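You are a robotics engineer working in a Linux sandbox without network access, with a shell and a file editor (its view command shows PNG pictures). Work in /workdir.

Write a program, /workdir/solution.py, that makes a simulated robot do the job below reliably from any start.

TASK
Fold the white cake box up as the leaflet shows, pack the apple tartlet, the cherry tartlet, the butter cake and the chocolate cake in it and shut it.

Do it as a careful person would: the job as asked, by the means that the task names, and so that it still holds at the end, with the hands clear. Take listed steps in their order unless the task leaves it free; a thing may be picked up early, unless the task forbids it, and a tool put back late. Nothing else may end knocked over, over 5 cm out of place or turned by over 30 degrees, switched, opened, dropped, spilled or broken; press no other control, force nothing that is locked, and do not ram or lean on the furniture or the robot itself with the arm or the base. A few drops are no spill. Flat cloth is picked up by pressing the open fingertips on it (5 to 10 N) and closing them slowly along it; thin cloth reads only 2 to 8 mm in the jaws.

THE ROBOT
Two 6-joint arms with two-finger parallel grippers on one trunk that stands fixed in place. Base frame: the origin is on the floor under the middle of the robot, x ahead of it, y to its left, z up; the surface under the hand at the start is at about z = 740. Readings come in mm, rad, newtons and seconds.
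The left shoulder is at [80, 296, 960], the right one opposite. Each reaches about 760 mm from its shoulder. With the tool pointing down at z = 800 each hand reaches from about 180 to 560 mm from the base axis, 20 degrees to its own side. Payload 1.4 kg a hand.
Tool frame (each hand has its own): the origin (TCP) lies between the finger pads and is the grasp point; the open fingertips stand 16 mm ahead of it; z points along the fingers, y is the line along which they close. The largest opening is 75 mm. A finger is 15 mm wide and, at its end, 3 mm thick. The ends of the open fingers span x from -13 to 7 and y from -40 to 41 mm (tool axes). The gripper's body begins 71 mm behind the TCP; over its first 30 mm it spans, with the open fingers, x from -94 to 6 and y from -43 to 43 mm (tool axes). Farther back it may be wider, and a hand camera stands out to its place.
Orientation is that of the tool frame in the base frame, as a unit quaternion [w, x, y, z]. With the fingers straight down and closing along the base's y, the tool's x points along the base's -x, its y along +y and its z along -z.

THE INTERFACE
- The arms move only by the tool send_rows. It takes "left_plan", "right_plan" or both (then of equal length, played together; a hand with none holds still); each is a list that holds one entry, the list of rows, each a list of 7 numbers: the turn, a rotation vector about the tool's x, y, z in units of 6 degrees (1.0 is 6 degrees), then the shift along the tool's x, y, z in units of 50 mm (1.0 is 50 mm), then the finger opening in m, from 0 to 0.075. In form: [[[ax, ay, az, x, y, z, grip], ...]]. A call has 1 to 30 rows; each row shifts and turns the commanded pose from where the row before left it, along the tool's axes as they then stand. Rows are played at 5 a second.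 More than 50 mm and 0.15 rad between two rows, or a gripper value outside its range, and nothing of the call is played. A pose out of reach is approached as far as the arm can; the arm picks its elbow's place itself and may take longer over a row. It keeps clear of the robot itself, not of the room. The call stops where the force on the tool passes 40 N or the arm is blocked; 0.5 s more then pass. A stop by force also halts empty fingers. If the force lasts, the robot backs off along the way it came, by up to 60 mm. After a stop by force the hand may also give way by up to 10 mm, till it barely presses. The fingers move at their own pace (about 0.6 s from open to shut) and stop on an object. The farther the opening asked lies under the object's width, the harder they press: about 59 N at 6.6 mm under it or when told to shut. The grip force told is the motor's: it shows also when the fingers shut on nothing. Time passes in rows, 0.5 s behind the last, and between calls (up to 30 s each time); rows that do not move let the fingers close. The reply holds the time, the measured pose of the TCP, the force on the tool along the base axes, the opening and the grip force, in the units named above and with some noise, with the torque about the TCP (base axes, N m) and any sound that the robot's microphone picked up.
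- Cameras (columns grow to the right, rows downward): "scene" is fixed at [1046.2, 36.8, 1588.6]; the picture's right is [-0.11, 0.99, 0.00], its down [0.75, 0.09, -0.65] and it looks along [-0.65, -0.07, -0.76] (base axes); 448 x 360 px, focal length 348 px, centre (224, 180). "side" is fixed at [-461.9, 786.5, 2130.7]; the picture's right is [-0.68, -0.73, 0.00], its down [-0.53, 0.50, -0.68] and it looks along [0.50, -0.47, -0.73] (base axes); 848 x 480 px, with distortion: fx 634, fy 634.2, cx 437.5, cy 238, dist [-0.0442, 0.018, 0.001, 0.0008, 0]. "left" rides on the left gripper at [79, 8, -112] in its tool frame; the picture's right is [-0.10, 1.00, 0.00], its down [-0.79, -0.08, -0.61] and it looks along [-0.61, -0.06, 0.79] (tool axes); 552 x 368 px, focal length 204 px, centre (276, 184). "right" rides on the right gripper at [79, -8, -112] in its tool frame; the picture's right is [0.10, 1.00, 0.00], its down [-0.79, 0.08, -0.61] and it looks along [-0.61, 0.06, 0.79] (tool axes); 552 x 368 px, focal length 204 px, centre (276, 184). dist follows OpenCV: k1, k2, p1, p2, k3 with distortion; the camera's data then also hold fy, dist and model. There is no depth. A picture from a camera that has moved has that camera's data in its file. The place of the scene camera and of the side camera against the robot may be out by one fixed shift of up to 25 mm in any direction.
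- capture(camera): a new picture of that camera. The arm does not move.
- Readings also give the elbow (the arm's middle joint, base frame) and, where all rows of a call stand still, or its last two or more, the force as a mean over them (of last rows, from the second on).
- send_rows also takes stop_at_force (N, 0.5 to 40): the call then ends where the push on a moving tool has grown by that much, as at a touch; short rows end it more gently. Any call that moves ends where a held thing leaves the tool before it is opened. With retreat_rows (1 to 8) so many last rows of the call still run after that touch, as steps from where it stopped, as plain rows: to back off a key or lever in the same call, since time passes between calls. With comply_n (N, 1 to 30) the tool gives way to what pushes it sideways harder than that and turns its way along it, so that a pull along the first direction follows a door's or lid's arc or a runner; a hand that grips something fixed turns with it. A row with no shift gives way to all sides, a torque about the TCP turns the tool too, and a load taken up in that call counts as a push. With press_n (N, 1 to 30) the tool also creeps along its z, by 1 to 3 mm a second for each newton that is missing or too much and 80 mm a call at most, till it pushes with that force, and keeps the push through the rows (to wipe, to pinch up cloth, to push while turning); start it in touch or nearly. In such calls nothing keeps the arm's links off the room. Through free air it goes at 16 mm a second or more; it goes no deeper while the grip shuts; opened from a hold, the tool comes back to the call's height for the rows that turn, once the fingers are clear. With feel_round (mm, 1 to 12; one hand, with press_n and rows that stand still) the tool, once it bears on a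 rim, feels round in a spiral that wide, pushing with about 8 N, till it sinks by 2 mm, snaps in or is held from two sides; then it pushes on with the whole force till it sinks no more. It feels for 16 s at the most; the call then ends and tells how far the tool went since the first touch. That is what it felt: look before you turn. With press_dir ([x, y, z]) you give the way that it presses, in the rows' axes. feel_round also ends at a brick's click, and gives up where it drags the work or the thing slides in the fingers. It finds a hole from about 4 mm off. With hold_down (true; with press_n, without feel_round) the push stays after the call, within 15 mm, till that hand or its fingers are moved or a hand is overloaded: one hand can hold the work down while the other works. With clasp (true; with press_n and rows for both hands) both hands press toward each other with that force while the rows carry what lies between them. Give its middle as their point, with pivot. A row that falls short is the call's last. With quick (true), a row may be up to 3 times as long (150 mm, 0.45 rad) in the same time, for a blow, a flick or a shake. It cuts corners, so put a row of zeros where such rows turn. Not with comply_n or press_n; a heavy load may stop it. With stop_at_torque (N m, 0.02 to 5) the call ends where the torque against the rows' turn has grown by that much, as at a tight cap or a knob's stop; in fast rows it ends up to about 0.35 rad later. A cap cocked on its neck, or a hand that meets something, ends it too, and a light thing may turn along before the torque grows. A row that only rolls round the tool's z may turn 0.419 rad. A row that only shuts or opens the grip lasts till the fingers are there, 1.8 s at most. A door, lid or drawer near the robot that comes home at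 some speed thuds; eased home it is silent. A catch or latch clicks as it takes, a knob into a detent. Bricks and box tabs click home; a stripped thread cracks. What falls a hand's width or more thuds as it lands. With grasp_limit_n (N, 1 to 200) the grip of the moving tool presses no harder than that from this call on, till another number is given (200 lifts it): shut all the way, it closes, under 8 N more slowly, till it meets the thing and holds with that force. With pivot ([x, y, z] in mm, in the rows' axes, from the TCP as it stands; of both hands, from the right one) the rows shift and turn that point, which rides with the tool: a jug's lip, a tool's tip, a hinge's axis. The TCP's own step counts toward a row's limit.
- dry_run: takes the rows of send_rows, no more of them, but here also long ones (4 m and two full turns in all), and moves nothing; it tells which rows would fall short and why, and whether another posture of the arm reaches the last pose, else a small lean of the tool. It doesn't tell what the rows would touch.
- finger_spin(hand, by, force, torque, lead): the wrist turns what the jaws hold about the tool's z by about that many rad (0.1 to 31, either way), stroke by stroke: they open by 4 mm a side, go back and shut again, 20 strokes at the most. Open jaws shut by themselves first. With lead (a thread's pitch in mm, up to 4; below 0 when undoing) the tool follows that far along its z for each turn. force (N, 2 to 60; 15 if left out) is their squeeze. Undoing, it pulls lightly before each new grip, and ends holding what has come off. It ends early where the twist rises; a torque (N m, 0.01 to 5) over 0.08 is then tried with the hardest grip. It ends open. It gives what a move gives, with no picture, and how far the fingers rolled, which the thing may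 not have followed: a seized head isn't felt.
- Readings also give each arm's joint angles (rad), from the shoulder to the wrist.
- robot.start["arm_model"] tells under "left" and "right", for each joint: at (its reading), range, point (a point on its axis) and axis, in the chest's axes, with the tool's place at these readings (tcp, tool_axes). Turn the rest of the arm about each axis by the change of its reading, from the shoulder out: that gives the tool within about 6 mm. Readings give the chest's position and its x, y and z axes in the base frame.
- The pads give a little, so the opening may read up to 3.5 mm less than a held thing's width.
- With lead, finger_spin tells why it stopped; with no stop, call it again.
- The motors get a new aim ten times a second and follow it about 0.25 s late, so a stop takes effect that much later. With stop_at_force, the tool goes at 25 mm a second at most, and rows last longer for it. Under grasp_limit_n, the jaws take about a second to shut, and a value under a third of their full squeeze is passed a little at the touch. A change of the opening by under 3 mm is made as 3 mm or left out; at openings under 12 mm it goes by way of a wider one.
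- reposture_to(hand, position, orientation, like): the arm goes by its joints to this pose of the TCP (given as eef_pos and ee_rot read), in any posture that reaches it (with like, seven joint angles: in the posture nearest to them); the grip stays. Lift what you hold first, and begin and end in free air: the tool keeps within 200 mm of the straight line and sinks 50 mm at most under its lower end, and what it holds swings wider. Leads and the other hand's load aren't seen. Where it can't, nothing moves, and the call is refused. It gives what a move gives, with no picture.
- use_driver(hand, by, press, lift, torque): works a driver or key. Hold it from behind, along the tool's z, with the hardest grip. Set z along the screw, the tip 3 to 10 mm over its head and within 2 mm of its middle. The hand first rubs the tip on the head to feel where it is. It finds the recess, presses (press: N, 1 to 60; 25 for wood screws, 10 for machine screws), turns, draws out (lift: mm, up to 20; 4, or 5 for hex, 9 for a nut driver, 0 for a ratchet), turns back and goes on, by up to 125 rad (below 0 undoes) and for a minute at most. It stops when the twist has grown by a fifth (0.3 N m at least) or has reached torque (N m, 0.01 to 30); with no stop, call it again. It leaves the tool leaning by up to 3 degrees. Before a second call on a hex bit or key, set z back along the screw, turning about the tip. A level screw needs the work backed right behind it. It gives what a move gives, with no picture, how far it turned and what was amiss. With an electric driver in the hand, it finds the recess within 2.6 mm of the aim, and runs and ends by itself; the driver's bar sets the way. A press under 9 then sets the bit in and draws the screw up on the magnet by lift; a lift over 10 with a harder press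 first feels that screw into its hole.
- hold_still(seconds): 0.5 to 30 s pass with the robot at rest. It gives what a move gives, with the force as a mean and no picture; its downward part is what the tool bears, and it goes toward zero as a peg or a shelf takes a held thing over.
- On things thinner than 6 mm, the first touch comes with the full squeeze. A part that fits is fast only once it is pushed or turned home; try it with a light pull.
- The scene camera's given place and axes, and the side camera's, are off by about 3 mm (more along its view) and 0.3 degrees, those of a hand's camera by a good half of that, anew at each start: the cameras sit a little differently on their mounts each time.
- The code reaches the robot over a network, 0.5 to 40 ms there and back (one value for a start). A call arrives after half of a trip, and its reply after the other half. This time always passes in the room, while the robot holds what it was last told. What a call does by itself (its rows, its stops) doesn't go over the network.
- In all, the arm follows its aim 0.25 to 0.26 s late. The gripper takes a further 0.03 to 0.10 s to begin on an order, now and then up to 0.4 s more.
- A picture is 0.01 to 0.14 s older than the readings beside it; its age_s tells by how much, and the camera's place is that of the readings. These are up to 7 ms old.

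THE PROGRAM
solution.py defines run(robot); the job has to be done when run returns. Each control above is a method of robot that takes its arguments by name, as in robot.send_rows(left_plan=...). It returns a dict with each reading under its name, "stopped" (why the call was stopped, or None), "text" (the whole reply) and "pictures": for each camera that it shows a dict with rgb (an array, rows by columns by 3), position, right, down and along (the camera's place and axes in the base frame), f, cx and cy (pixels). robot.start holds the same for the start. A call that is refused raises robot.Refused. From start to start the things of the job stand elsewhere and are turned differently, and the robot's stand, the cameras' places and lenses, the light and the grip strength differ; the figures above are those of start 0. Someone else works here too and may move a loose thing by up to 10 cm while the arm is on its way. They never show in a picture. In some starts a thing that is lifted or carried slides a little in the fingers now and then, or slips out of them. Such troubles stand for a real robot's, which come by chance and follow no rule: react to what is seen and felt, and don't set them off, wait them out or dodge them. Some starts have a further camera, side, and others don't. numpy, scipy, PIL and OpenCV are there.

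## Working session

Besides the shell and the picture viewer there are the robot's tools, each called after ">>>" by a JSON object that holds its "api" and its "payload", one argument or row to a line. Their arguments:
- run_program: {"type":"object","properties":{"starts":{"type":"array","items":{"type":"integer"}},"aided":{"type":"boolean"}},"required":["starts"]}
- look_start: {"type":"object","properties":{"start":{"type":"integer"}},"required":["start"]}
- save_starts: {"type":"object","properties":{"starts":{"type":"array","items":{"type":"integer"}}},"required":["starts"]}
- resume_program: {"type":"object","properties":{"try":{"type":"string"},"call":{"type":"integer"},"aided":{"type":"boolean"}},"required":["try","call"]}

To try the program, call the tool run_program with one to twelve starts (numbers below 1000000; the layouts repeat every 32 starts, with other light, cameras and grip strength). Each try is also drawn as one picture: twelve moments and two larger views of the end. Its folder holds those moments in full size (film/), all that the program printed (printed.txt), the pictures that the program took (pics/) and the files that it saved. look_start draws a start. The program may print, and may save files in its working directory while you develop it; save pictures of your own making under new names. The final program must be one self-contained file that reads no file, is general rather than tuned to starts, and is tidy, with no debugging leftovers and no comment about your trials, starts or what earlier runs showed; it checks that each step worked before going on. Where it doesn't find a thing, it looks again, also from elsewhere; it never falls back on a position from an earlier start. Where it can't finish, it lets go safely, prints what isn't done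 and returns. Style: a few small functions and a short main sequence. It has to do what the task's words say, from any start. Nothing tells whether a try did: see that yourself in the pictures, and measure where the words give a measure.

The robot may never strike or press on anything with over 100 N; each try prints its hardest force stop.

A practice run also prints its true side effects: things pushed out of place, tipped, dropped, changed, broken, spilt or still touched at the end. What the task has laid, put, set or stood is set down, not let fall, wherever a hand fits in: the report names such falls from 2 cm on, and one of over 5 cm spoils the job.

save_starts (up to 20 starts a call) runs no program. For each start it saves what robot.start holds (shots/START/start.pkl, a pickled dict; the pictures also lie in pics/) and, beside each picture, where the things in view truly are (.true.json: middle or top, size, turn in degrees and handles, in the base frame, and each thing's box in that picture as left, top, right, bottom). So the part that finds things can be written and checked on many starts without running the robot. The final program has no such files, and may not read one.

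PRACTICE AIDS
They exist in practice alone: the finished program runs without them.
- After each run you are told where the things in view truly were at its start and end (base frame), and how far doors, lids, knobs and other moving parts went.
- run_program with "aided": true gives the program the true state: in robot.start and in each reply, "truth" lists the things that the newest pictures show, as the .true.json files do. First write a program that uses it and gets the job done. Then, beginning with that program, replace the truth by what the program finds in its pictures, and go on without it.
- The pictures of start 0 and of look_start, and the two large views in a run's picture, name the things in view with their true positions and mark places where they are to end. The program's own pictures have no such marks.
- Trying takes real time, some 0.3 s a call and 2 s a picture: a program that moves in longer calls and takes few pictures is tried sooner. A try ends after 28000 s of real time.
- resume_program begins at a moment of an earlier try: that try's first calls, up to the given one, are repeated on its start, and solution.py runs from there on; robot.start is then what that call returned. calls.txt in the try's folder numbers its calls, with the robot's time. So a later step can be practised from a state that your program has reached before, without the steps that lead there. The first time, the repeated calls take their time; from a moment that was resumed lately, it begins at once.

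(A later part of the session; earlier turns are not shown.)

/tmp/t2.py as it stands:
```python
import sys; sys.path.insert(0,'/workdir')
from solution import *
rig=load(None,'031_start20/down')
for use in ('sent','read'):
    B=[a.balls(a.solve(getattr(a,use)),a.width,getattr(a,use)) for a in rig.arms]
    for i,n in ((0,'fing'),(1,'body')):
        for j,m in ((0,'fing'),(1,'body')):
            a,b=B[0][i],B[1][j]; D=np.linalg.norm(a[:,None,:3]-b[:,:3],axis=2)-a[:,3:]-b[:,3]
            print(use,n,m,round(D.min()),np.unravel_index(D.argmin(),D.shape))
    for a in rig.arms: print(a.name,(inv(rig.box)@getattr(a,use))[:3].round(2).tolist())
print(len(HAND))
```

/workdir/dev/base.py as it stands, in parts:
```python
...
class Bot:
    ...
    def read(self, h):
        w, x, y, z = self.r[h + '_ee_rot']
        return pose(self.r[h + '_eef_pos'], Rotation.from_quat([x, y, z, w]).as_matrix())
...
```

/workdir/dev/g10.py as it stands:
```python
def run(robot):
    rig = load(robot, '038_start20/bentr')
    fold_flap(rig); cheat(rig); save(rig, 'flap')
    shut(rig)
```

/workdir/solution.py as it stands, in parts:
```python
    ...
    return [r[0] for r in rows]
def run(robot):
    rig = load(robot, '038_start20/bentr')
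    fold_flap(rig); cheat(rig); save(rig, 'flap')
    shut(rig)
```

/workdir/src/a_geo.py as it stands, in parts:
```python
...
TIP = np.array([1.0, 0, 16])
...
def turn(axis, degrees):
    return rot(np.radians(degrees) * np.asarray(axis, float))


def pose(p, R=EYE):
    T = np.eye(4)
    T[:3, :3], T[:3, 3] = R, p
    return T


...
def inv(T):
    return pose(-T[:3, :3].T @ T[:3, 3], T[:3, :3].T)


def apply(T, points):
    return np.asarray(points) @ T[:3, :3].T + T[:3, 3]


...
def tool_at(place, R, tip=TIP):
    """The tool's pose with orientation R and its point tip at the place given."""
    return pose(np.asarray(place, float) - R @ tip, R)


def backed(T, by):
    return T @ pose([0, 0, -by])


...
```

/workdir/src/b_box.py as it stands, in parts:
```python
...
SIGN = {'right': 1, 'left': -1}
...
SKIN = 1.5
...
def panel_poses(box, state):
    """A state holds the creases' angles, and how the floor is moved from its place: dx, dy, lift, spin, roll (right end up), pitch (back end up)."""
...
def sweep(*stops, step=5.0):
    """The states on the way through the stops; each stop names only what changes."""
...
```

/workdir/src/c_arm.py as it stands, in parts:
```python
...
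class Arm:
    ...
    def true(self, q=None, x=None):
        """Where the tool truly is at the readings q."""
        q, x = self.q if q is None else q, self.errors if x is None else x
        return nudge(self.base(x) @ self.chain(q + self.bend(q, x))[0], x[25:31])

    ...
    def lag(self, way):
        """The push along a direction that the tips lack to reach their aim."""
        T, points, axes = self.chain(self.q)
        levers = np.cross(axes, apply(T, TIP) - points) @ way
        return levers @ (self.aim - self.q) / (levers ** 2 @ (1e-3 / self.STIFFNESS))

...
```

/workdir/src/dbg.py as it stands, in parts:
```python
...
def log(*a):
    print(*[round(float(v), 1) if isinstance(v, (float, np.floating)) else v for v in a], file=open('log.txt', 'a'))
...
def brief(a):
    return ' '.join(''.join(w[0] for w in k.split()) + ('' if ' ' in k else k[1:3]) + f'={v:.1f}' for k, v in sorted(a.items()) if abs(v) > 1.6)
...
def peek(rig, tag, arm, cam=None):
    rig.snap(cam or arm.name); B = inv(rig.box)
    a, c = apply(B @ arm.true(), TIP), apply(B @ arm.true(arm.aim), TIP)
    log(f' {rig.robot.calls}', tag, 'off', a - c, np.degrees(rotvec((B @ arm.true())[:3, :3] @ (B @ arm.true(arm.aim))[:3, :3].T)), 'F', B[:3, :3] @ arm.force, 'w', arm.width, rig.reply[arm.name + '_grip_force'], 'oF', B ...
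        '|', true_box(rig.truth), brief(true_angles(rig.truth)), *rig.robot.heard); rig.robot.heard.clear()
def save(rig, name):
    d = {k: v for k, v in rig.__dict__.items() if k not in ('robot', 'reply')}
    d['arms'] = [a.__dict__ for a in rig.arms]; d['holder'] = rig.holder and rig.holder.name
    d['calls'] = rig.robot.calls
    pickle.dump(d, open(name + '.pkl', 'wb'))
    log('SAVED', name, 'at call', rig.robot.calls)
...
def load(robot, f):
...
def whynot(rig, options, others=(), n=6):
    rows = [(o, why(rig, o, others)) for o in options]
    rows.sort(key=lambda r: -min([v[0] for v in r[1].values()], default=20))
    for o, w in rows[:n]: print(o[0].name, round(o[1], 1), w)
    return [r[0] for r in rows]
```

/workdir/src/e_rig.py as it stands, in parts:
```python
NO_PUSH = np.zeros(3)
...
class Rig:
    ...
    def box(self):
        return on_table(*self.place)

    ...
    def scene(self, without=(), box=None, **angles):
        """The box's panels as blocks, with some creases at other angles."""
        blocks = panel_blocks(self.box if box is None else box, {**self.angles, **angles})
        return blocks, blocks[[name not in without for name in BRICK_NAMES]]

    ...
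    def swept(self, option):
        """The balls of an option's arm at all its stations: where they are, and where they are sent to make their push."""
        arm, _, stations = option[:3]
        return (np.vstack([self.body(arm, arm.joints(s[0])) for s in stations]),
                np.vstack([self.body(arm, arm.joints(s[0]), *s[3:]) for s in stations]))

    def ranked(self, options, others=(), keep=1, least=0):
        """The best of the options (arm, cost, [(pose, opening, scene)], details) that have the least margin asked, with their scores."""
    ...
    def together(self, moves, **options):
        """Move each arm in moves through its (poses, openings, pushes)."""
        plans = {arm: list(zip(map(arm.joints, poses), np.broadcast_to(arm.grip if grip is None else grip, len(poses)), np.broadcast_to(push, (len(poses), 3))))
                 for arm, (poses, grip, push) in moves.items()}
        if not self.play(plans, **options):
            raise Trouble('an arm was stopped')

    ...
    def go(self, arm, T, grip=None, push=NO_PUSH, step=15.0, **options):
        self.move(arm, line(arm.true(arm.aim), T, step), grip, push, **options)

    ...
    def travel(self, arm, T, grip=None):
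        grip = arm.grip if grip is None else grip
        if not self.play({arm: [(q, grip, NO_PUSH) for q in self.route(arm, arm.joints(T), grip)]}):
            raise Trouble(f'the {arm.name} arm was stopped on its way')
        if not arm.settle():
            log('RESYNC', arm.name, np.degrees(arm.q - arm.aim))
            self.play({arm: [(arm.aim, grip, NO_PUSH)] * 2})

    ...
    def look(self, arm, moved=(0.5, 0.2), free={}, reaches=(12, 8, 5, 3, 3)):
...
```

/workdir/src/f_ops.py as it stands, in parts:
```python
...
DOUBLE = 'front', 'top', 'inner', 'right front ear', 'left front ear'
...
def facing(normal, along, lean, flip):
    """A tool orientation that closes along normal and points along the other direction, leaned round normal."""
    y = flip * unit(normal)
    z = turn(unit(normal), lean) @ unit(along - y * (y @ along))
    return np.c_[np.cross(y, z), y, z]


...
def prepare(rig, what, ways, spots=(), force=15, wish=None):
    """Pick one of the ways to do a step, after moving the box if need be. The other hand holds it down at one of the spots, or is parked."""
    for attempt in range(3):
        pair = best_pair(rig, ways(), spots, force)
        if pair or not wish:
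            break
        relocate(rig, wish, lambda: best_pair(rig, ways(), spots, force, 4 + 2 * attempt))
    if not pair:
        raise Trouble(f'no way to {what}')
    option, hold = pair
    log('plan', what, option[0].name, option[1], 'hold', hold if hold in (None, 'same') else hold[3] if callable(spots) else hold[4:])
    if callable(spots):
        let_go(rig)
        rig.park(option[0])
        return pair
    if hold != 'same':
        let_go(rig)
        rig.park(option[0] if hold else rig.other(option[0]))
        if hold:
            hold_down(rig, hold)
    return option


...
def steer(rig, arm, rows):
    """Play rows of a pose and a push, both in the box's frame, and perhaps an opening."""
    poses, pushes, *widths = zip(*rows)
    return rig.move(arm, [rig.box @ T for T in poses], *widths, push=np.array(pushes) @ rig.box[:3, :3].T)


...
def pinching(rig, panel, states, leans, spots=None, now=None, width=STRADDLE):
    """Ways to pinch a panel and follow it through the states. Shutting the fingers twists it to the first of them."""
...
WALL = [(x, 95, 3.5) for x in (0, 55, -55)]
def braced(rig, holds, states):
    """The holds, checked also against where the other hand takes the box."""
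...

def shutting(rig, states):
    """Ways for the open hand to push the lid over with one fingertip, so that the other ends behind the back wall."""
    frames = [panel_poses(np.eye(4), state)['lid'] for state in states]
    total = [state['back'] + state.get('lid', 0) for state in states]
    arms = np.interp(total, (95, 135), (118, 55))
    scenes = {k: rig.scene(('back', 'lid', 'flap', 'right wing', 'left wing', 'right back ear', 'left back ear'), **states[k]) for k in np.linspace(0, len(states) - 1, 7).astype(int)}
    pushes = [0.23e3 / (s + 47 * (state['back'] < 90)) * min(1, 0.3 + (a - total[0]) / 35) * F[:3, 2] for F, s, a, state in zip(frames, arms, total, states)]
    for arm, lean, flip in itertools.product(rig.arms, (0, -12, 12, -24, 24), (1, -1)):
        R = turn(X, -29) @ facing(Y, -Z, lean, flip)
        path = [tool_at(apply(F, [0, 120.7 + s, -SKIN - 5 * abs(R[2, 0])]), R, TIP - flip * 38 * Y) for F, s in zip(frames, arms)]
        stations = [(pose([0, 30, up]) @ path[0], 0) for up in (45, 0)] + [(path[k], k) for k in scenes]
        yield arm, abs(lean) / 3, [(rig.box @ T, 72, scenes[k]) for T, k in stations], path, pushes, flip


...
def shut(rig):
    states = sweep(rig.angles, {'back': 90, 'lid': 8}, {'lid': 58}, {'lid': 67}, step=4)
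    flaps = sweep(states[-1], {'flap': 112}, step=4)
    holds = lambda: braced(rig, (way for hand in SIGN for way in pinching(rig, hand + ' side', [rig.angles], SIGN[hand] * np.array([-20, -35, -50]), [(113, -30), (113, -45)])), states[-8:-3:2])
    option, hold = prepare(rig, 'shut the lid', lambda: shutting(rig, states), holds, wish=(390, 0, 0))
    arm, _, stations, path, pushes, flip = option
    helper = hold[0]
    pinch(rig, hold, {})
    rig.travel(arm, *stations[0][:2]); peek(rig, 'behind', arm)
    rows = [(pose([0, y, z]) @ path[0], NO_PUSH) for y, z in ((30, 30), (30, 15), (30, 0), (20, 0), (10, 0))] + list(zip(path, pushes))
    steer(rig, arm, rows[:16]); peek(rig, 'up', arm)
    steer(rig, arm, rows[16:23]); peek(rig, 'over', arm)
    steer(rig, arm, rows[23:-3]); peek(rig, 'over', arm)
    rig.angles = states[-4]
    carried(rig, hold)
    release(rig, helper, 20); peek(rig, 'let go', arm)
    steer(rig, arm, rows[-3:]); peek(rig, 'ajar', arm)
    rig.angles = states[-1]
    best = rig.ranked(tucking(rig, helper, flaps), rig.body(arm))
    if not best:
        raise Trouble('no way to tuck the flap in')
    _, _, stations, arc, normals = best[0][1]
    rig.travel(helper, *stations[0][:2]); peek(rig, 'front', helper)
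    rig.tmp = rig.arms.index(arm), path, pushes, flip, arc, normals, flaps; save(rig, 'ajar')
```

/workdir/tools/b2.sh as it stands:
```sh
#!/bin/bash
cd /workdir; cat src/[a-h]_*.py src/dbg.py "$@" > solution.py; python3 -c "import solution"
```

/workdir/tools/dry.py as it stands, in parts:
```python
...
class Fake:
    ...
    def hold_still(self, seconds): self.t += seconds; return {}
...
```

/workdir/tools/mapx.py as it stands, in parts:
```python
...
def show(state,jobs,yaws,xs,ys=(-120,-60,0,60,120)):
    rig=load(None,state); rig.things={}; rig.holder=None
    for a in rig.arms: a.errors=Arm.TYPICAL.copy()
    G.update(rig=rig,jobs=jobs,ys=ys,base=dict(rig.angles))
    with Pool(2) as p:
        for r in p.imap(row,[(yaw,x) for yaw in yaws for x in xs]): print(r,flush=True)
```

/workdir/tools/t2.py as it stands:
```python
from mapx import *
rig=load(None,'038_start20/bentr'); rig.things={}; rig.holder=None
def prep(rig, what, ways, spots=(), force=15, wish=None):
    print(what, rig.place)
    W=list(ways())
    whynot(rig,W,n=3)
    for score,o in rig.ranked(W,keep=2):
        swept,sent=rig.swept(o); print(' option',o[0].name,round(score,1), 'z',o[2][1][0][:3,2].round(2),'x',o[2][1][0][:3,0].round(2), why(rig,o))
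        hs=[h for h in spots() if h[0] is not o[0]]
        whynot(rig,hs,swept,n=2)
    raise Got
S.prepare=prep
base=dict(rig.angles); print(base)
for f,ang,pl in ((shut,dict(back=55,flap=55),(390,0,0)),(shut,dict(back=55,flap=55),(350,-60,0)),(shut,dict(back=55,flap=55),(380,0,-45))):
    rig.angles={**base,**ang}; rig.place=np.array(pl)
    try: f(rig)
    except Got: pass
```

View /workdir/view/out.png

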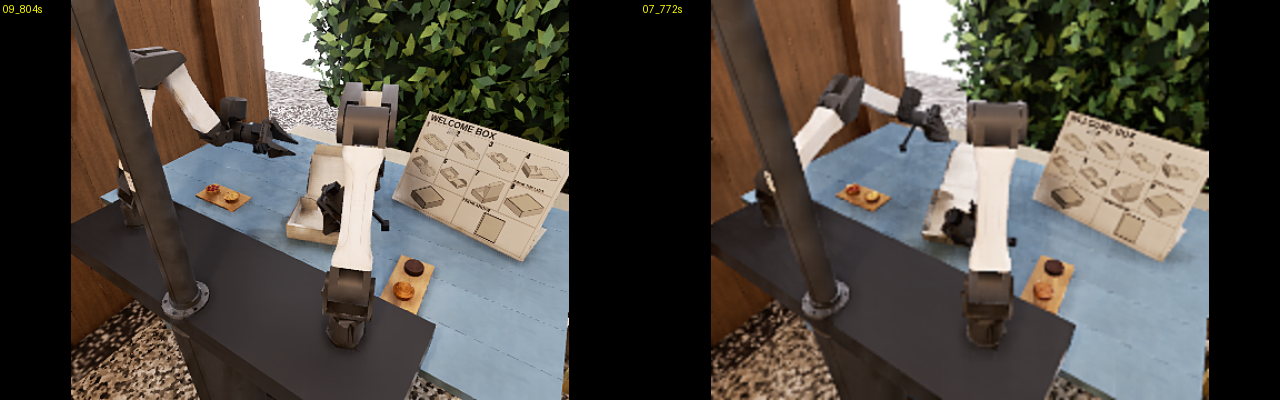

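```bash
cd /workdir && python3 - <<'EOF'
s=open('src/f_ops.py').read()
a=s.index("    holds = lambda: braced(rig, (way for hand in SIGN"); b=s.index("\n",a)
s=s[:a]+"    holds = lambda: braced(rig, pinching(rig, 'front', [rig.angles], range(-60, 61, 15), WALL), states[-8:-3:2])"+s[b:]
open('src/f_ops.py','w').write(s)
EOF
tools/b2.sh dev/g10.py; cd tools; python3 t2.py; cat > t3.py <<'EOF'
from mapx import *
show('038_start20/bentr',[(shut,dict(back=55,flap=55))],(-45,-30,-15,0,15,30),(330,380,430),ys=(-120,-60,0,60,120))
EOF
time python3 t3.py
```

```text
{'left side': 89.2, 'right side': 89.4, 'front': 89.6, 'top': 90.2, 'left front ear': 89.6, 'inner': 88.9, 'right front ear': 89.6, 'right back ear': 91.8, 'back': -0.1, 'left back ear': 91.9, 'left wing': 102.3, 'right wing': 95.8, 'lid': 0.1, 'flap': 0.0}
shut the lid [390   0   0]
left 0.0 {}
left 4.0 {}
left 4.0 {}
 option left 20.0 z [ 0.  -0.5 -0.9] x [-1.  0.  0.] {}
right 0.0 {'other': (0, 1), 'body-box': (-22, 5), 'fing-box': (-5, 5)}
right 0.0 {'other': (19, 0), 'fing-box': (-9, 5), 'body-box': (-22, 5)}
 option left 16.0 z [ 0.2 -0.5 -0.9] x [-1.  -0.1 -0.2] {}
right 0.0 {'other': (1, 5), 'body-box': (-22, 5), 'fing-box': (-5, 5)}
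right 0.0 {'fing-box': (-9, 5), 'body-box': (-22, 5)}
shut the lid [350 -60   0]
left 0.0 {}
left 4.0 {}
left 4.0 {}
 option left 20.0 z [ 0.  -0.5 -0.9] x [-1.  0.  0.] {}
right 0.0 {'J4': (18, 0), 'fing-box': (-21, 1), 'body-box': (-13, 5)}
right 0.0 {'other': (0, 1), 'body-box': (-22, 5), 'fing-box': (-5, 5)}
 option left 16.0 z [ 0.2 -0.5 -0.9] x [-1.  -0.1 -0.2] {}
right 0.0 {'J4': (18, 0), 'fing-box': (-21, 1), 'body-box': (-13, 5)}
right 0.0 {'other': (1, 5), 'body-box': (-22, 5), 'fing-box': (-5, 5)}
shut the lid [380   0 -45]
left 4.0 {'J7': (-29, 3)}
left 8.0 {'J7': (-29, 1)}
left 0.0 {'J4': (-48, 0), 'J7': (-29, 5)}
  -45 330 -- -- -- -- --
  -45 380 -- -- -- -- --
  -45 430 -- -- -- -- --
  -30 330 -- -- -- -- --
  -30 380 -- -- -- -- --
  -30 430 -- -- -- -- --
  -15 330 -- -- -- -- --
  -15 380 -- -- -- -- --
  -15 430 -- -- -- -- --
    0 330 -- -- -- -- --
    0 380 -- -- -- -- --
    0 430 -- -- -- -- --
   15 330 -- -- -- -- --
   15 380 -- -- -- -- --
   15 430 -- -- -- -- --
   30 330 -- -- -- -- --
   30 380 -- -- -- -- --
   30 430 -- -- -- -- --
real	0m18.976s
user	0m35.934s
sys	0m0.033s
```

```bash
cd /workdir/tools && cat > t4.py <<'EOF'
from mapx import *
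rig=load(None,'038_start20/bentr'); rig.things={}; rig.holder=None
print(np.degrees(rig.arms[0].range).T, np.degrees(rig.arms[0].at))
rig.angles.update(back=55,flap=55)
states = sweep(rig.angles, {'back': 90, 'lid': 8}, {'lid': 58}, {'lid': 67}, step=4)
def flat(scenes):
    for arm,x,az,lean in itertools.product(rig.arms,(0,-60,60),range(-75,76,15),(45,)):
        R=turn(Z,az)@turn(X,lean)@np.c_[Y,X,-Z]
        T=rig.box@tool_at([x,-70.5,48],R,np.array([-10,0,10.]))
        yield arm,0,[(pose(8*Z)@T,0,s) for s in scenes],x,az
for pl in ((390,0,0),(350,0,0),(390,60,0),(390,0,-20),(390,0,20)):
    rig.place=np.array(pl)
    o=rig.ranked(shutting(rig,states))[0][1]
    sc=[rig.scene(DOUBLE,**s) for s in states[-12::3]]
    r=rig.ranked(flat(sc),rig.swept(o)[0],keep=30)
    print(pl,o[0].name,[(h[3],h[4],round(s)) for s,h in r])
    if not r: whynot(rig,list(flat(sc)),rig.swept(o)[0],n=3)
EOF
python3 t4.py
```

```text
[[-148.  -88.    2.  -88.    2. -118.]
 [ 173.  118.  175.   88.  178.  118.]] [33.9 20.7 86.2 72.8 90.3 33.7]
(390, 0, 0) left [(0, 0, 20), (60, 0, 20), (0, 15, 16), (-60, 15, 16), (60, 15, 16), (-60, 0, 16), (60, 30, 3), (0, 30, 3), (-60, 30, 3)]
(350, 0, 0) left [(60, 0, 20), (0, 0, 20), (0, 15, 16), (-60, 15, 16), (60, 15, 16), (-60, 0, 8), (60, 30, 3), (0, 30, 3), (-60, 30, 3)]
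(390, 60, 0) left [(0, 15, 16), (-60, 15, 16), (60, 15, 16), (60, 0, 6), (60, 30, 3), (0, 30, 3), (-60, 30, 3)]
(390, 0, -20) left [(60, 15, 16), (60, 60, 9), (60, 30, 3), (0, 30, 3), (-60, 30, 3), (0, 15, 1)]
(390, 0, 20) left [(0, 0, 20), (-60, 0, 20), (60, 0, 20), (0, 15, 16), (-60, -15, 16), (-60, 15, 16), (0, -15, 16), (60, -15, 16), (-60, 30, 3)]
```

```bash
cd /workdir && python3 - <<'EOF'
s=open('src/f_ops.py').read()
a=s.index("def shutting(rig, states):")
s=s[:a]+'''LID = 'back', 'lid', 'flap', 'right wing', 'left wing', 'right back ear', 'left back ear'
BEAK = turn(X, 45) @ np.c_[Y, X, -Z]


def cupping(state, lean, flip):
    """The open hand with one fingertip on the lid and, once that is well over, the other behind the back wall: pose, opening, lever."""
    F = panel_poses(np.eye(4), state)['lid']
    lever, angle = np.interp(state['back'] + state['lid'], (95, 140), (118, 58)), np.radians(max(state['lid'], 55))
    span = 58 * np.sin(angle) + 2, 58 * np.cos(angle) + 15
    R = turn(X, -np.degrees(np.arctan2(span[1], span[0]))) @ facing(Y, -Z, lean, flip)
    width = np.hypot(*span) + np.interp(state['lid'], (45, 55), (5, 0))
    return tool_at(apply(F, [0, 120.7 + lever, -SKIN - 5 * abs(R[2, 0])]), R, TIP - flip * width / 2 * Y), width, lever


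def shutting(rig, states):
    scenes = {k: rig.scene(LID, **states[k]) for k in np.linspace(0, len(states) - 1, 8).astype(int)}
    for arm, lean, flip in itertools.product(rig.arms, (0, -12, 12, -24, 24), (1, -1)):
        stations = [(rig.box @ T, width, scenes[k]) for k in scenes for T, width, _ in [cupping(states[k], lean, flip)]]
        yield arm, abs(lean) / 3, [(rig.box @ pose([0, 30, up]) @ inv(rig.box) @ stations[0][0], *stations[0][1:]) for up in (45, 0)] + stations, (lean, flip)


def poking(state, R):
    """The shut fingers with their tip against the flap."""
    F = panel_poses(np.eye(4), state)['flap']
    return tool_at(apply(F, [0, 259 + 25, -SKIN - 5 * abs(F[:3, 2] @ R[:, 0])]), R)


def tucking(rig, lids, flaps):
    """Ways for the shut fingers to lie on the front wall while the lid comes over, and then to push the flap in."""
    scenes = [rig.scene(DOUBLE, **state) for state in lids[::5]]
    for arm, swivel in itertools.product(rig.arms, (0, 10, -10, 20, -20)):
        R = turn(Z, swivel) @ BEAK
        T = tool_at([0, -70.5, 48], R, [-10, 0, 10])
        stations = [(pose([0, -20, 40]) @ T, scenes[0])] + [(pose(6 * Z) @ T, scene) for scene in scenes]
        yield arm, abs(swivel) / 4, [(rig.box @ T, 0, scene) for T, scene in stations + [(poking(state, R), rig.scene(('lid', 'flap', *DOUBLE), **state)) for state in flaps[::5]]], T


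def shut(rig):
    lids = sweep({'lid': 0, **rig.angles}, {'back': 90, 'lid': 8}, {'lid': 57}, step=4)
    flaps = sweep(lids[-1], {'flap': 108}, step=4)
    down = sweep(flaps[-1], {'lid': 78, 'flap': 105}, step=2)
    (arm, _, stations, style), (helper, _, posts, rest) = prepare(rig, 'shut the lid', lambda: shutting(rig, lids + down), lambda: tucking(rig, lids, flaps + down), wish=(390, 0, 0))
    rig.travel(helper, *posts[0][:2])
    rig.look(helper); peek(rig, 'before', helper)
    steer(rig, helper, [(pose(up * Z) @ rest, -force * Z) for up, force in ((30, 0), (20, 0), (12, 0), (6, 0), (2, 0), (0, 2), (0, 5), (0, 8), (0, 10))]); peek(rig, 'holding', helper)
    rig.travel(arm, *stations[0][:2]); peek(rig, 'behind', arm)
    first, width, _ = cupping(lids[0], *style)
    steer(rig, arm, [(pose([0, y, z]) @ first, NO_PUSH, width) for y, z in ((30, 30), (30, 15), (30, 0), (20, 0), (10, 0))])
    rig.tmp = rig.arms.index(arm), style, rest, lids, flaps, down; save(rig, 'behind')
    shut2(rig)


def shut2(rig):
    k, style, rest, lids, flaps, down = rig.tmp
    arm, helper = rig.arms[k], rig.arms[1 - k]
    more = {arm: 0, helper: 0}

    def work(states, both):
        rows = {arm: [], helper: []}
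        for state in states:
            frames = panel_poses(np.eye(4), state)
            T, width, lever = cupping(state, *style)
            normal, inward = frames['lid'][:3, 2], frames['flap'][:3, 2]
            bent = 217 / 25 * np.clip((state['flap'] - lids[0]['flap']) / 38, 0, 1)
            moment = 215 * min(1, 0.2 + (state['back'] + state['lid'] - lids[0]['back']) / 40) - bent * (25 + 138 * np.cos(np.radians(state['flap'])))
            push = (max(moment, 0) / (lever + 47 * (state['back'] < 90)) + more[arm]) * normal
            push[1] = min(push[1], -0.8 * (bent + more[helper]) * inward[1]) if both else push[1]
            rows[arm].append((rig.box @ T, width, rig.box[:3, :3] @ push))
            rows[helper].append((rig.box @ poking(state, rest[:3, :3]), 0, rig.box[:3, :3] @ inward * (bent + more[helper])))
        ways = {arm: normal, helper: inward} if both else {arm: normal}
        rig.together({a: tuple(zip(*rows[a])) for a in ways})
        rig.angles = states[-1]
        lags = {a: a.lag(rig.box[:3, :3] @ way) for a, way in ways.items()}
        for a in ways:
            more[a] += 0.6 * lags[a]
        log('  at', brief({k: states[-1][k] for k in ('back', 'lid', 'flap')}), 'lag', np.array(list(lags.values())), 'more', np.array(list(more.values())))

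    for part in np.array_split(lids, 4):
        work(part, False); peek(rig, 'over', arm)
    work(lids[-1:], False)
    steer(rig, helper, [(pose([0, y, z]) @ rest, -force * Z) for y, z, force in ((0, 0, 5), (0, 0, 0), (0, 5, 0), (-15, 8, 0), (-30, 8, 0), (-45, 8, 0))])
    work(lids[-1:], False)
    T = poking(lids[-1], rest[:3, :3])
    rig.travel(helper, rig.box @ pose([0, -15, 25]) @ T); peek(rig, 'at flap', helper); save(rig, 'atflap')
    steer(rig, helper, [(pose([0, -by, 2 * by]) @ T, NO_PUSH) for by in (9, 6, 3, 1)])
    for part in np.array_split(flaps, 4):
        work(part, True); peek(rig, 'flap', helper)
    work(flaps[-1:], True); peek(rig, 'flap', helper)
    for part in np.array_split(down, 4):
        work(part, True); peek(rig, 'down', helper)
    save(rig, 'entered')
    T, width, _ = cupping(down[-1], *style)
    P = poking(down[-1], rest[:3, :3])
    rig.together({arm: ([rig.box @ T] * 6, width, [rig.box[:3, :3] @ [0, -1 - 5 * f, -4] for f in (0.6, 0.3, 0, 0, 0, 0)]),
                  helper: ([rig.box @ pose([0, -y, 2]) @ P for y in (0, 2, 5, 12, 20, 30)], 0, [rig.box[:3, :3] @ Y * 7 * f for f in (0.6, 0.3, 0, 0, 0, 0)])}); peek(rig, 'out', helper)
    T = pose([0, 16, 2]) @ rest
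    steer(rig, helper, [(pose([0, y, z]) @ T, -force * Z) for y, z, force in ((-40, 15, 0), (-40, 30, 0), (-40, 45, 0), (-20, 45, 0), (0, 45, 0), (0, 35, 0), (0, 26, 1), (0, 18, 3), (0, 10, 4), (0, 4, 5), (0, 0, 7), (0, 0, 12))]); peek(rig, 'home', helper)
    rig.go(arm, pose([0, 0, 0]) @ backed(arm.true(arm.aim), 50), 75)
    rig.robot.hold_still(seconds=8)
    steer(rig, helper, [(pose(z * Z) @ T, -force * Z) for z, force in ((0, 8), (0, 4), (0, 0), (5, 0), (15, 0), (30, 0), (50, 0))]); peek(rig, 'shut', helper)
    rig.robot.hold_still(seconds=10); peek(rig, 'later', helper)
'''
s=s.replace("hold if hold in (None, 'same') else hold[3] if callable(spots) else hold[4:])","hold if hold in (None, 'same') else hold[1] if callable(spots) else hold[4:])")
open('src/f_ops.py','w').write(s)
EOF
tools/b2.sh dev/g10.py; cd tools; time python3 t3.py; cd ..; python3 tools/dry.py -v 20
```

```text
  -45 330 -- -- -- -- --
  -45 380 -- -- -- -- --
  -45 430 -- -- -- -- --
  -30 330 L4 l4 -- -- --
  -30 380 L8 L8 -- -- --
  -30 430 L8 L8 -- -- --
  -15 330 L0 L0 L0 -- --
  -15 380 L0 L0 L4 l4 --
  -15 430 L4 L4 L4 L8 --
    0 330 L0 L0 L0 L0 L0
    0 380 L0 L0 L0 L0 L4
    0 430 L0 L0 L0 L0 L4
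   15 330 L0 L0 L0 L0 L0
   15 380 L0 L0 L0 L0 L0
   15 430 L0 L0 L0 L0 L0
   30 330 L8 L8 L8 L8 L8
   30 380 L0 L0 L0 L0 L0
   30 430 L0 L0 L0 L0 L0
20: ok sim 149s cpu 2s
    plan move [343.  -5. -91.] [405 -20 -70]
    plan move the box right 0 hold None
    plan fold the flap left 0 hold 0
    plan move [405. -20. -70.] [390   0   0]
    plan move the box right 0 hold None
    plan shut the lid left 0 hold 0
real	0m7.661s
user	0m14.564s
sys	0m0.034s
```

>>> {"api": "resume_program", "payload": {
  "try": "038_start20",
  "call": 355,
  "aided": true
}}

```text
start 20: the program ran to its end; ended at 890 s after 100 calls; force stops 0; side effects: cake box flap is still touched; picture: runs/040_start20/film.png
truly, at the start (base frame, mm): white cake box middle [403.0, 38.0, 741.0], turned -104.0 degrees; apple tartlet middle [360.0, 291.0, 757.0], turned 1.0 degrees; white cake box inside top [405.0, 38.0, 743.0], turned -104.0 degrees; cherry tartlet middle [359.0, 377.0, 757.0], turned 41.0 degrees; butter cake middle [294.0, -331.0, 757.0], turned -6.0 degrees; chocolate cake middle [380.0, -324.0, 757.0], turned 34.0 degrees; white cake box right side middle [377.0, -69.0, 741.0], turned to 0.0 degrees (shut 90.0, open 0.0); white cake box right front ear middle [280.0, -44.0, 741.0], turned to -0.0 degrees (shut 90.0, open 0.0); white cake box left front ear middle [333.0, 169.0, 741.0], turned to -0.0 degrees (shut 90.0, open 0.0); white cake box right back ear middle [471.0, -92.0, 741.0], turned to 0.0 degrees (shut 90.0, open 0.0); white cake box front wall middle [308.0, 62.0, 741.0], turned to -0.0 degrees (shut 90.0, open 0.0); white cake box wall top middle [282.0, 68.0, 741.0], turned to -0.0 degrees (shut 90.0, open 0.0); white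 cake box inner wall middle [257.0, 75.0, 741.0], turned to 0.0 degrees (shut 90.0, open 0.0); white cake box left side middle [430.0, 145.0, 741.0], turned to 0.0 degrees (shut 90.0, open 0.0); white cake box back wall middle [498.0, 15.0, 741.0], turned to -0.0 degrees (shut 90.0, open 0.0); tartlet board middle [359.0, 334.0, 744.0], turned 1.0 degrees
truly, at the end (base frame, mm): white cake box middle [393.0, -3.0, 742.0], turned -2.0 degrees; apple tartlet middle [360.0, 291.0, 757.0], turned 1.0 degrees; white cake box inside top [393.0, -1.0, 743.0], turned -2.0 degrees; cherry tartlet middle [359.0, 377.0, 757.0], turned 41.0 degrees; butter cake middle [294.0, -331.0, 757.0], turned -6.0 degrees; chocolate cake middle [380.0, -324.0, 757.0], turned 34.0 degrees; white cake box lid flap middle [391.0, -71.0, 843.0], turned to 16.2 degrees (shut 90.0, open 0.0); white cake box lid middle [394.0, 12.0, 815.0], turned to 72.9 degrees (shut 90.0, open 0.0); white cake box wall top middle [391.0, -74.0, 789.0], turned to 89.0 degrees (shut 90.0, open 0.0); white cake box back wall middle [396.0, 74.0, 765.0], turned to 84.8 degrees (shut 90.0, open 0.0); white cake box front wall middle [391.0, -77.0, 765.0], turned to 89.4 degrees (shut 90.0, open 0.0); white cake box right back ear middle [456.0, 66.0, 765.0], turned to 89.8 degrees (shut 90.0, open 0.0); white cake box left back ear middle [336.0, 71.0, 765.0], turned to 89.2 degrees (shut 90.0, open 0.0); white cake box right lid wing middle [474.0, -1.0, 799.0], turned to 95.0 degrees (shut 90.0, open 0.0); white cake box left lid wing middle [315.0, 5.0, 800.0], turned to 101.6 degrees (shut 90.0, open 0.0); white cake box right side middle [480.0, -6.0, 765.0], turned to 89.9 degrees (shut 90.0, open 0.0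)
truly, parts that move: white cake box right side turns from 90 (shut) to 0 (open) degrees: 0 at the start, 0 to 89.9 on the way, 89.9 at the end; white cake box right front ear turns from 90 (shut) to 0 (open) degrees: -0 at the start, -0 to -0 on the way, -0 at the end; white cake box left front ear turns from 90 (shut) to 0 (open) degrees: -0 at the start, -0 to -0 on the way, -0 at the end; white cake box right back ear turns from 90 (shut) to 0 (open) degrees: 0 at the start, 0 to 91.8 on the way, 89.8 at the end; white cake box front wall turns from 90 (shut) to 0 (open) degrees: -0 at the start, -0 to 90.4 on the way, 89.4 at the end; white cake box wall top turns from 90 (shut) to 0 (open) degrees: -0 at the start, -0 to 90.3 on the way, 89 at the end; white cake box inner wall turns from 90 (shut) to 0 (open) degrees: 0 at the start, 0 to 90.4 on the way, 90.2 at the end; white cake box left side turns from 90 (shut) to 0 (open) degrees: 0 at the start, 0 to 89.3 on the way, 89.2 at the end
```

```bash
cd /workdir; tools/S | cut -c1-250
```

```text
plan move [343.  -5. -91.] [405 -20 -70]
plan move the box right 0.0 hold None
  look360 122 135 350 [-0.4  0.3 -2.  -0.  -0.1  0.5] right side:88.8/89.4
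 363 pinched off [ 3.5 -1.3 -0.9] [-0.4  0.1 -0.2] F [0.8 0.1 2.7] w 2.2 50.0 oF [0.7 1.1 0.5] | [341. -11. 741. -90.   0.] rw=95.8
  look366 128 162 378 [ 3.5  2.6  1.1 -0.  -0.1  0.3] 
 367 moved off [ 3.  -2.4 -0.8] [-0.7  0.1  0. ] F [-0.8 -0.7 -2.2] w 34.1 0.1 oF [ 1.   0.9 -0.1] | [402. -24. 742. -70.   0.] rw=95.8
plan fold the flap left 0.0 hold 0.0
  look370 172 194 284 [-0.2 -0.3 -0.  -0.2  0.3  0. ] 
 373 pinched off [ 3.3 -3.  -4.3] [-0.9  0.2 -0.4] F [-0.4 -0.   0.8] w 8.8 50.5 oF [0.5 0.7 0. ] | [401. -24. 742. -70.   0.] rw=95.8
 375 tipped off [ 3.5 -8.  -4.3] [-1.8  0.4 -0.7] F [-0.   0.8  0.2] w 8.8 49.7 oF [-0.2 -0.  -0.1] | [389. -29. 775. -70.  27.] rw=95.8
   carried [395.  -24.3 -69.9] 27.1
 380 pinched off [-0.4  1.5  2.2] [ 0.3 -0.1  0.2] F [0.1 0.4 0.9] w 2.2 49.5 oF [-0.4 -0.1  1.1] | [389. -30. 774. -71.  27.] lw=102.3 rw=95.8
 382 upright off [-1.5 -1.6  0.4] [-0.5  0.1 -0.1] F [-0.4  0.5  0.4] w 2.2 49.5 oF [ 0.1 -1.7  2.9] | [393. -27. 742. -71.   0.] bac=83.9 fla=-3.2 lw=102.2 lid=10.7 rw=95.8
 385 ajar off [-1.7  1.6  0.9] [0.3 0.1 0.5] F [-0.1  0.  -0.1] w 2.2 50.2 oF [-0.7 -0.9 -0.5] | [393. -27. 742. -71.   0.] bac=53.5 lw=102.2 lid=2.3 rw=95.8
 387 bent off [-4.4  4.  -1. ] [-1.3  0.3  1.4] F [-0.2  0.2 -0.4] w 2.2 50.4 oF [0.8 0.  1.1] | [393. -26. 742. -70.   0.] fla=93.4 lw=102.2 lid=4.9 rw=95.8
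 391 free off [-0.4 -2.1 -3.9] [-0.9  0.1  0.1] F [ 1.   0.3 -2.2] w 34.1 0.1 oF [-0.4  0.1 -0.3] | [393. -27. 742. -71.   0.] bac=39.6 fla=52.9 lw=102.2
  cheat [393. -27. 741. -71.   0.] bac=39.4 fla=52.9 lw=102.2
SAVED flap at call 393
plan move [393. -24. -70.] [390   0   0]
plan move the box right 0.0 hold None
RESYNC right [-0.8 -0.1  0.4  0.3 -0.6 -0.2]
  look397 124 140 394 [-2.4  0.1 -1.  -0.1  0.2 -0.1] right side:89.4/89.5
 400 pinched off [-1.9  1.7  1.5] [ 0.3  0.  -0.1] F [-0.7 -0.9  1.7] w 2.2 50.0 oF [ 0.6 -0.1 -0.6] | [393. -24. 742. -71.   0.] bac=39.1 rw=95.7
  look403 228 262 395 [-1.2  0.6  1.6 -0.1  0.5 -0.1] 
 404 moved off [-1.3  3.6 -1.3] [-0.3  0.2  0.3] F [ 0.7  0.4 -0.5] w 34.1 0.1 oF [ 0.4 -0.6 -0.4] | [395.  -7. 741.  -1.   0.] bac=38.9 fla=52.8 lw=102.2
plan shut the lid left 0.0 hold 0.0
  look407 110 120 193 [ 1.7 -1.7  0.5 -0.   0.1 -0. ] 
 408 before off [-0.5  2.7 -0. ] [-0.2  0.1  0.2] F [ 1.9  0.  -0.6] w 0.0 38.2 oF [ 0.2 -0.1 -0.9] | [395.  -7. 741.  -1.   0.] bac=38.9 fla=52.8 lw=102.2
 410 holding off [-3.2  0.  -1.7] [-0.8  0.7 -0.2] F [-0.3 -1.3 12.5] w 0.0 38.1 oF [ 0.7 -0.2 -0.3] | [395.  -7. 741.  -1.   0.] bac=38.9 fla=52.8 lw=102.2
 412 behind off [ 0.1 -1.1 -1. ] [ 0.5 -0.  -0.2] F [-1.8 -0.8  0.7] w 74.1 0.1 oF [-0.3 -1.8 11.7] | [395.  -7. 741.  -1.   0.] fla=52.8 lw=102.2 rw=95.7
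SAVED behind at call 413
  at bac=62.8 fla=52.9 lid=3.8 lag [-0.4] more [-0.2  0. ]
 415 over off [-4.8 -1.2  1.8] [-0.4  0.5  0.2] F [-1.1  0.1 -0.2] w 73.9 0.1 oF [-0.3 -0.8 11.6] | [395.  -7. 742.  -1.   0.] bac=64.9 fla=52.8 lw=102.2 lid=3.0 rw=95.7
  at bac=90.0 fla=52.9 lid=8.0 lag [-0.9] more [-0.8  0. ]
 417 over off [-3.1 -2.6  2.3] [-0.7 -0.2 -0.2] F [-0.8  1.1  0.8] w 73.9 0.0 oF [-0.6 -0.  11.1] | [395.  -7. 742.  -1.   0.] bac=90.6 fla=52.8 lw=102.2 lid=9.4 rw=95.7
  at bac=90.0 fla=52.9 lid=34.4 lag [-0.2] more [-0.9  0. ]
 419 over off [-1.1 -3.4  4.3] [-0.7 -0.3 -0.4] F [0.3 1.7 2.5] w 74.1 0.6 oF [-1.4 -1.  11.9] | [395.  -7. 741.  -1.   0.] bac=90.6 fla=52.8 lw=102.2 lid=34.3 rw=95.7
  at bac=90.0 fla=52.9 lid=57.0 lag [1.4] more [-0.1  0. ]
 421 over off [-1.6 -1.5  4.1] [-0.7  0.3 -0. ] F [-2.5  2.5  3.8] w 70.4 1.0 oF [-0.4 -0.3 12. ] | [395.  -7. 741.  -1.   0.] bac=90.6 fla=52.8 lw=102.1 lid=53.4 rw=95.7
  at bac=90.0 fla=52.9 lid=57.0 lag [1.2] more [0.6 0. ]
  at bac=90.0 fla=52.9 lid=57.0 lag [-0.4] more [0.4 0. ]
 426 at flap off [0.2 3.3 3.8] [ 0.4 -0.   0.1] F [ 0.8  0.  -0.2] w 0.0 38.2 oF [-1.1  1.5  2.3] | [395.  -8. 741.  -1.   0.] bac=90.6 fla=52.8 lw=102.1 lid=57.1 rw=95.7
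SAVED atflap at call 426
  at bac=90.0 fla=64.7 lid=57.0 lag [-0.3 -1.4] more [ 0.2 -0.8]
 429 flap off [-2.2 -1.3 -4.8] [-0.8  0.7 -0. ] F [ 0.2 -1.4  2. ] w 0.0 38.2 oF [-1.8  0.6 -0.2] | [395.  -8. 741.  -1.   0.] bac=90.6 fla=62.2 lw=102.1 lid=59.1 rw=95.7
  at bac=90.0 fla=80.5 lid=57.0 lag [-0.3 -2.1] more [ 0.  -2.1]
 431 flap off [-3.1 -0.9 -5.9] [-0.9  0.8 -0.2] F [ 0.  -3.7  2.5] w 0.0 37.8 oF [-1.3  2.9 -0.3] | [394.  -8. 741.  -1.   0.] bac=89.2 fla=76.9 lw=102.1 lid=61.2 rw=95.7
  at bac=90.0 fla=96.2 lid=57.0 lag [-0.5 -2.2] more [-0.3 -3.4]
 433 flap off [-3.5  1.1 -4.2] [-0.7  0.7  0.3] F [-1.9 -4.2  4.1] w 0.0 38.5 oF [-0.6  4.2  3.4] | [394.  -9. 741.  -1.   0.] bac=85.5 fla=90.0 lw=102.1 lid=64.6 rw=95.7
  at bac=90.0 fla=108.0 lid=57.0 lag [-0.9  0.1] more [-0.8 -3.4]
 435 flap off [-3.3 -1.  -3.3] [-0.8  1.1 -0.2] F [-1.  -6.1  1.2] w 0.0 38.2 oF [0.7 3.6 5.4] | [394.  -9. 741.  -1.   0.] bac=83.6 fla=91.1 lw=102.1 lid=67.1 rw=95.7
  at bac=90.0 fla=108.0 lid=57.0 lag [-0.8 -0.4] more [-1.3 -3.6]
 437 flap off [-3.  -0.3 -3.4] [-0.9  1.1 -0.3] F [ 1.1 -5.   0.9] w 0.0 38.0 oF [-1.3  3.6  4.1] | [394.  -9. 741.  -1.   0.] bac=83.6 fla=94.5 lw=102.1 lid=67.2 rw=95.7
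  at bac=90.0 fla=107.5 lid=60.8 lag [-0.6 -0.5] more [-1.7 -3.9]
 439 down off [-0.3  1.4  2.1] [-0.1  0.1  0.1] F [ 0.7 -6.8  2.4] w 0.0 37.8 oF [-1.3  4.8  3.2] | [394.  -8. 741.  -1.   0.] bac=84.2 fla=90.5 lw=102.0 lid=70.3 rw=95.4
  at bac=90.0 fla=106.6 lid=66.5 lag [-0.8 -0.5] more [-2.2 -4.2]
 441 down off [-0.6  1.1  1.5] [-0.   0.2  0.2] F [-0.  -5.   2.3] w 0.0 37.7 oF [-1.4  4.4  2.7] | [394.  -5. 741.  -2.   0.] bac=85.4 fla=77.2 lw=101.7 lid=76.1 rw=95.0
  at bac=90.0 fla=105.8 lid=72.3 lag [-0.  -1.4] more [-2.2 -5. ]
 443 down off [-1.7  3.2  5.4] [ 0.3 -0.1  0.2] F [-1.1 -5.3  2.6] w 0.0 37.9 oF [-0.7  5.   3.3] | [393.  -3. 741.  -2.   0.] bac=85.9 fla=73.4 lw=101.6 lid=79.8 rw=95.0
  at bac=90.0 fla=105.0 lid=78.0 lag [ 1.8 -2.3] more [-1.1 -6.4]
 445 down off [-1.3  5.  18.1] [ 3.8 -0.3  0.7] F [-1.4 -8.1  7.1] w 0.0 38.4 oF [-1.7  5.8  6.2] | [393.  -3. 741.  -2.   0.] bac=85.9 fla=73.1 lw=101.6 lid=79.9 rw=95.0
SAVED entered at call 445
 447 out off [-2.6  4.7  7. ] [ 0.8 -0.3  0.7] F [-2.   0.6  0.6] w 0.0 38.1 oF [0.3 0.8 2.7] | [393.  -3. 741.  -2.   0.] bac=88.5 fla=52.7 lw=101.6 lid=84.5 rw=95.0
 449 home off [ 2.   0.5 -0.9] [-0.8 -1.  -0.3] F [ 0.1 -0.2 13.8] w 0.0 38.2 oF [0.2 0.7 1. ] | [393.  -3. 741.  -2.   0.] bac=89.1 lw=101.6 lid=89.7 rw=95.0
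 453 shut off [0.3 4.  4.2] [ 0.7 -0.1  0.3] F [ 0.1  0.3 -1.5] w 0.0 37.9 oF [ 0.4  0.2 -0.3] | [393.  -3. 741.  -2.   0.] bac=84.9 fla=15.8 lw=101.6 lid=73.1 rw=95.0
 455 later off [0.3 4.  4.2] [ 0.7 -0.1  0.3] F [ 0.1  0.3 -1.5] w 0.0 37.9 oF [ 0.4  0.2 -0.3] | [393.  -3. 742.  -2.   0.] bac=84.8 fla=16.2 lw=101.6 lid=72.9 rw=95.0
```

```bash
cd /workdir && python3 - <<'EOF'
s=open('src/f_ops.py').read()
a=s.index("def poking(state, R):"); b=s.index("def tucking(")
s=s[:a]+'''def poking(state, rest):
    """The shut fingers, set steeper than they rest, with their foremost corner against the flap."""
    F = panel_poses(np.eye(4), state)['flap']
    return tool_at(apply(F, [0, 259 + 30, -SKIN]), rest[:3, :3] @ turn(Y, -20), [6, 0, 16])


'''+s[b:]
s=s.replace("[(poking(state, R), rig.scene(","[(poking(state, T), rig.scene(")
s=s.replace("""    flaps = sweep(lids[-1], {'flap': 108}, step=4)
    down = sweep(flaps[-1], {'lid': 78, 'flap': 105}, step=2)
""","""    flaps = sweep(lids[-1], {'back': 85, 'lid': 64, 'flap': 103}, step=4)
    down = sweep(flaps[-1], {'lid': 81, 'flap': 102}, step=2)
""")
a=s.index("def shut2(rig):")
s=s[:a]+'''def shut2(rig):
    k, style, rest, lids, flaps, down = rig.tmp
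    flaps = sweep(lids[-1], {'back': 85, 'lid': 64, 'flap': 103}, step=4)
    down = sweep(flaps[-1], {'lid': 81, 'flap': 102}, step=2)
    arm, helper = rig.arms[k], rig.arms[1 - k]
    B = rig.box[:3, :3]
    more = 0
    for part in [*np.array_split(lids, 4), lids[-1:]]:
        rows = []
        for state in part:
            T, width, lever = cupping(state, *style)
            normal = panel_poses(np.eye(4), state)['lid'][:3, 2]
            moment = 180 * min(1, 0.2 + (state['back'] + state['lid'] - lids[0]['back']) / 40)
            rows.append((T, (moment / (lever + 47 * (state['back'] < 90)) + more) * normal, width))
        steer(rig, arm, rows)
        more += 0.6 * arm.lag(B @ normal); log('   more', more)
    rig.angles = lids[-1]; peek(rig, 'over', arm)
    steer(rig, helper, [(pose([0, y, z]) @ rest, -force * Z) for y, z, force in ((0, 0, 5), (0, 0, 0), (0, 5, 0), (-15, 8, 0), (-30, 8, 0), (-45, 8, 0))])
    T = poking(lids[-1], rest)
    rig.travel(helper, rig.box @ pose([0, -10, 25]) @ T); peek(rig, 'at flap', helper)
    steer(rig, helper, [(pose([0, -by, 2.5 * by]) @ T, NO_PUSH) for by in (7, 4, 2)]); peek(rig, 'touch', helper)
    more = np.zeros(3)
    for part in [*np.array_split(flaps, 4), flaps[-1:], *np.array_split(down, 4)]:
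        rows = {arm: [], helper: []}
        for state in part:
            frames = panel_poses(np.eye(4), state)
            poke = 3.5 / 30 * (state['flap'] - lids[0]['flap']) * frames['flap'][:3, 2] + more
            T, width, lever = cupping({**state, 'back': 90, 'lid': state['back'] + state['lid'] - 92}, *style)
            push = 2 * frames['lid'][:3, 2]
            push[1] = min(push[1], -0.7 * poke[1])
            rows[arm].append((rig.box @ T, width, B @ push))
            rows[helper].append((rig.box @ poking(state, rest), 0, B @ poke))
        rig.together({a: tuple(zip(*rows[a])) for a in rows})
        more += [0, *(0.5 * helper.lag(B @ way) for way in (Y, Z))]
        log('  at', brief({k: state[k] for k in ('back', 'lid', 'flap')}), 'more', more, 'L', arm.lag(B @ frames['lid'][:3, 2])); peek(rig, 'flap', helper)
    save(rig, 'entered')
    T, width, _ = cupping({'back': 90, 'lid': 79}, *style)
    P = poking(down[-1], rest)
    rig.together({arm: ([rig.box @ T] * 6, width, [B @ [0, -1 - 3 * f, -4] for f in (0.6, 0.3, 0, 0, 0, 0)]),
                  helper: ([rig.box @ pose([0, -y, 2]) @ P for y in (0, 2, 5, 12, 20, 30)], 0, [B @ poke * f for f in (0.6, 0.3, 0, 0, 0, 0)])}); peek(rig, 'out', helper)
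    T = pose([0, 16, 2]) @ rest
    rig.go(helper, rig.box @ pose([0, -45, 45]) @ T)
    steer(rig, helper, [(pose([0, y, z]) @ T, -force * Z) for y, z, force in ((-20, 45, 0), (0, 45, 0), (0, 35, 0), (0, 26, 1), (0, 18, 3), (0, 10, 4), (0, 4, 5), (0, 0, 7), (0, 0, 12))]); peek(rig, 'home', helper)
    rig.go(arm, backed(arm.true(arm.aim), 50), 75)
    rig.robot.hold_still(seconds=8)
    steer(rig, helper, [(pose(z * Z) @ T, -force * Z) for z, force in ((0, 8), (0, 4), (0, 0), (5, 0), (15, 0), (30, 0), (50, 0))]); peek(rig, 'shut', helper)
    rig.robot.hold_still(seconds=10); peek(rig, 'later', helper)
'''
open('src/f_ops.py','w').write(s)
open('dev/g11.py','w').write('''def run(robot):
    rig = load(robot, '040_start20/behind')
    shut2(rig)
''')
EOF
tools/b2.sh dev/g11.py; python3 - <<'EOF'
import sys; sys.path.insert(0,'/workdir')
from solution import *
rig=load(None,'040_start20/behind'); k,style,rest,lids,flaps,down=rig.tmp
print(rest[:3,:3].round(2)); print(poking(lids[-1],rest).round(2)); print(poking({'back':85,'lid':81,'flap':102},rest).round(2))
EOF
python3 tools/dry.py -v 20; cd tools; python3 t3.py | sed -n 7,15p
```

```text
[[ 0.   1.   0. ]
 [ 0.7  0.   0.7]
 [ 0.7  0.  -0.7]]
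[[  0.    1.    0.    0. ]
 [  0.9   0.    0.4 -82.9]
 [  0.4   0.   -0.9 126.7]
 [  0.    0.    0.    1. ]]
[[  0.    1.    0.    0. ]
 [  0.9   0.    0.4 -70.9]
 [  0.4   0.   -0.9  63.5]
 [  0.    0.    0.    1. ]]
20: ok sim 50s cpu 0s
  -15 330 L0 L0 L0 -- --
  -15 380 L0 L0 L4 l4 --
  -15 430 L4 L4 L4 L8 --
    0 330 L0 L0 L0 L0 L0
    0 380 L0 L0 L0 L0 L4
    0 430 L0 L0 L0 L0 L4
   15 330 L0 L0 L0 L0 L0
   15 380 L0 L0 L0 L0 L0
   15 430 L0 L0 L0 L0 L0
```

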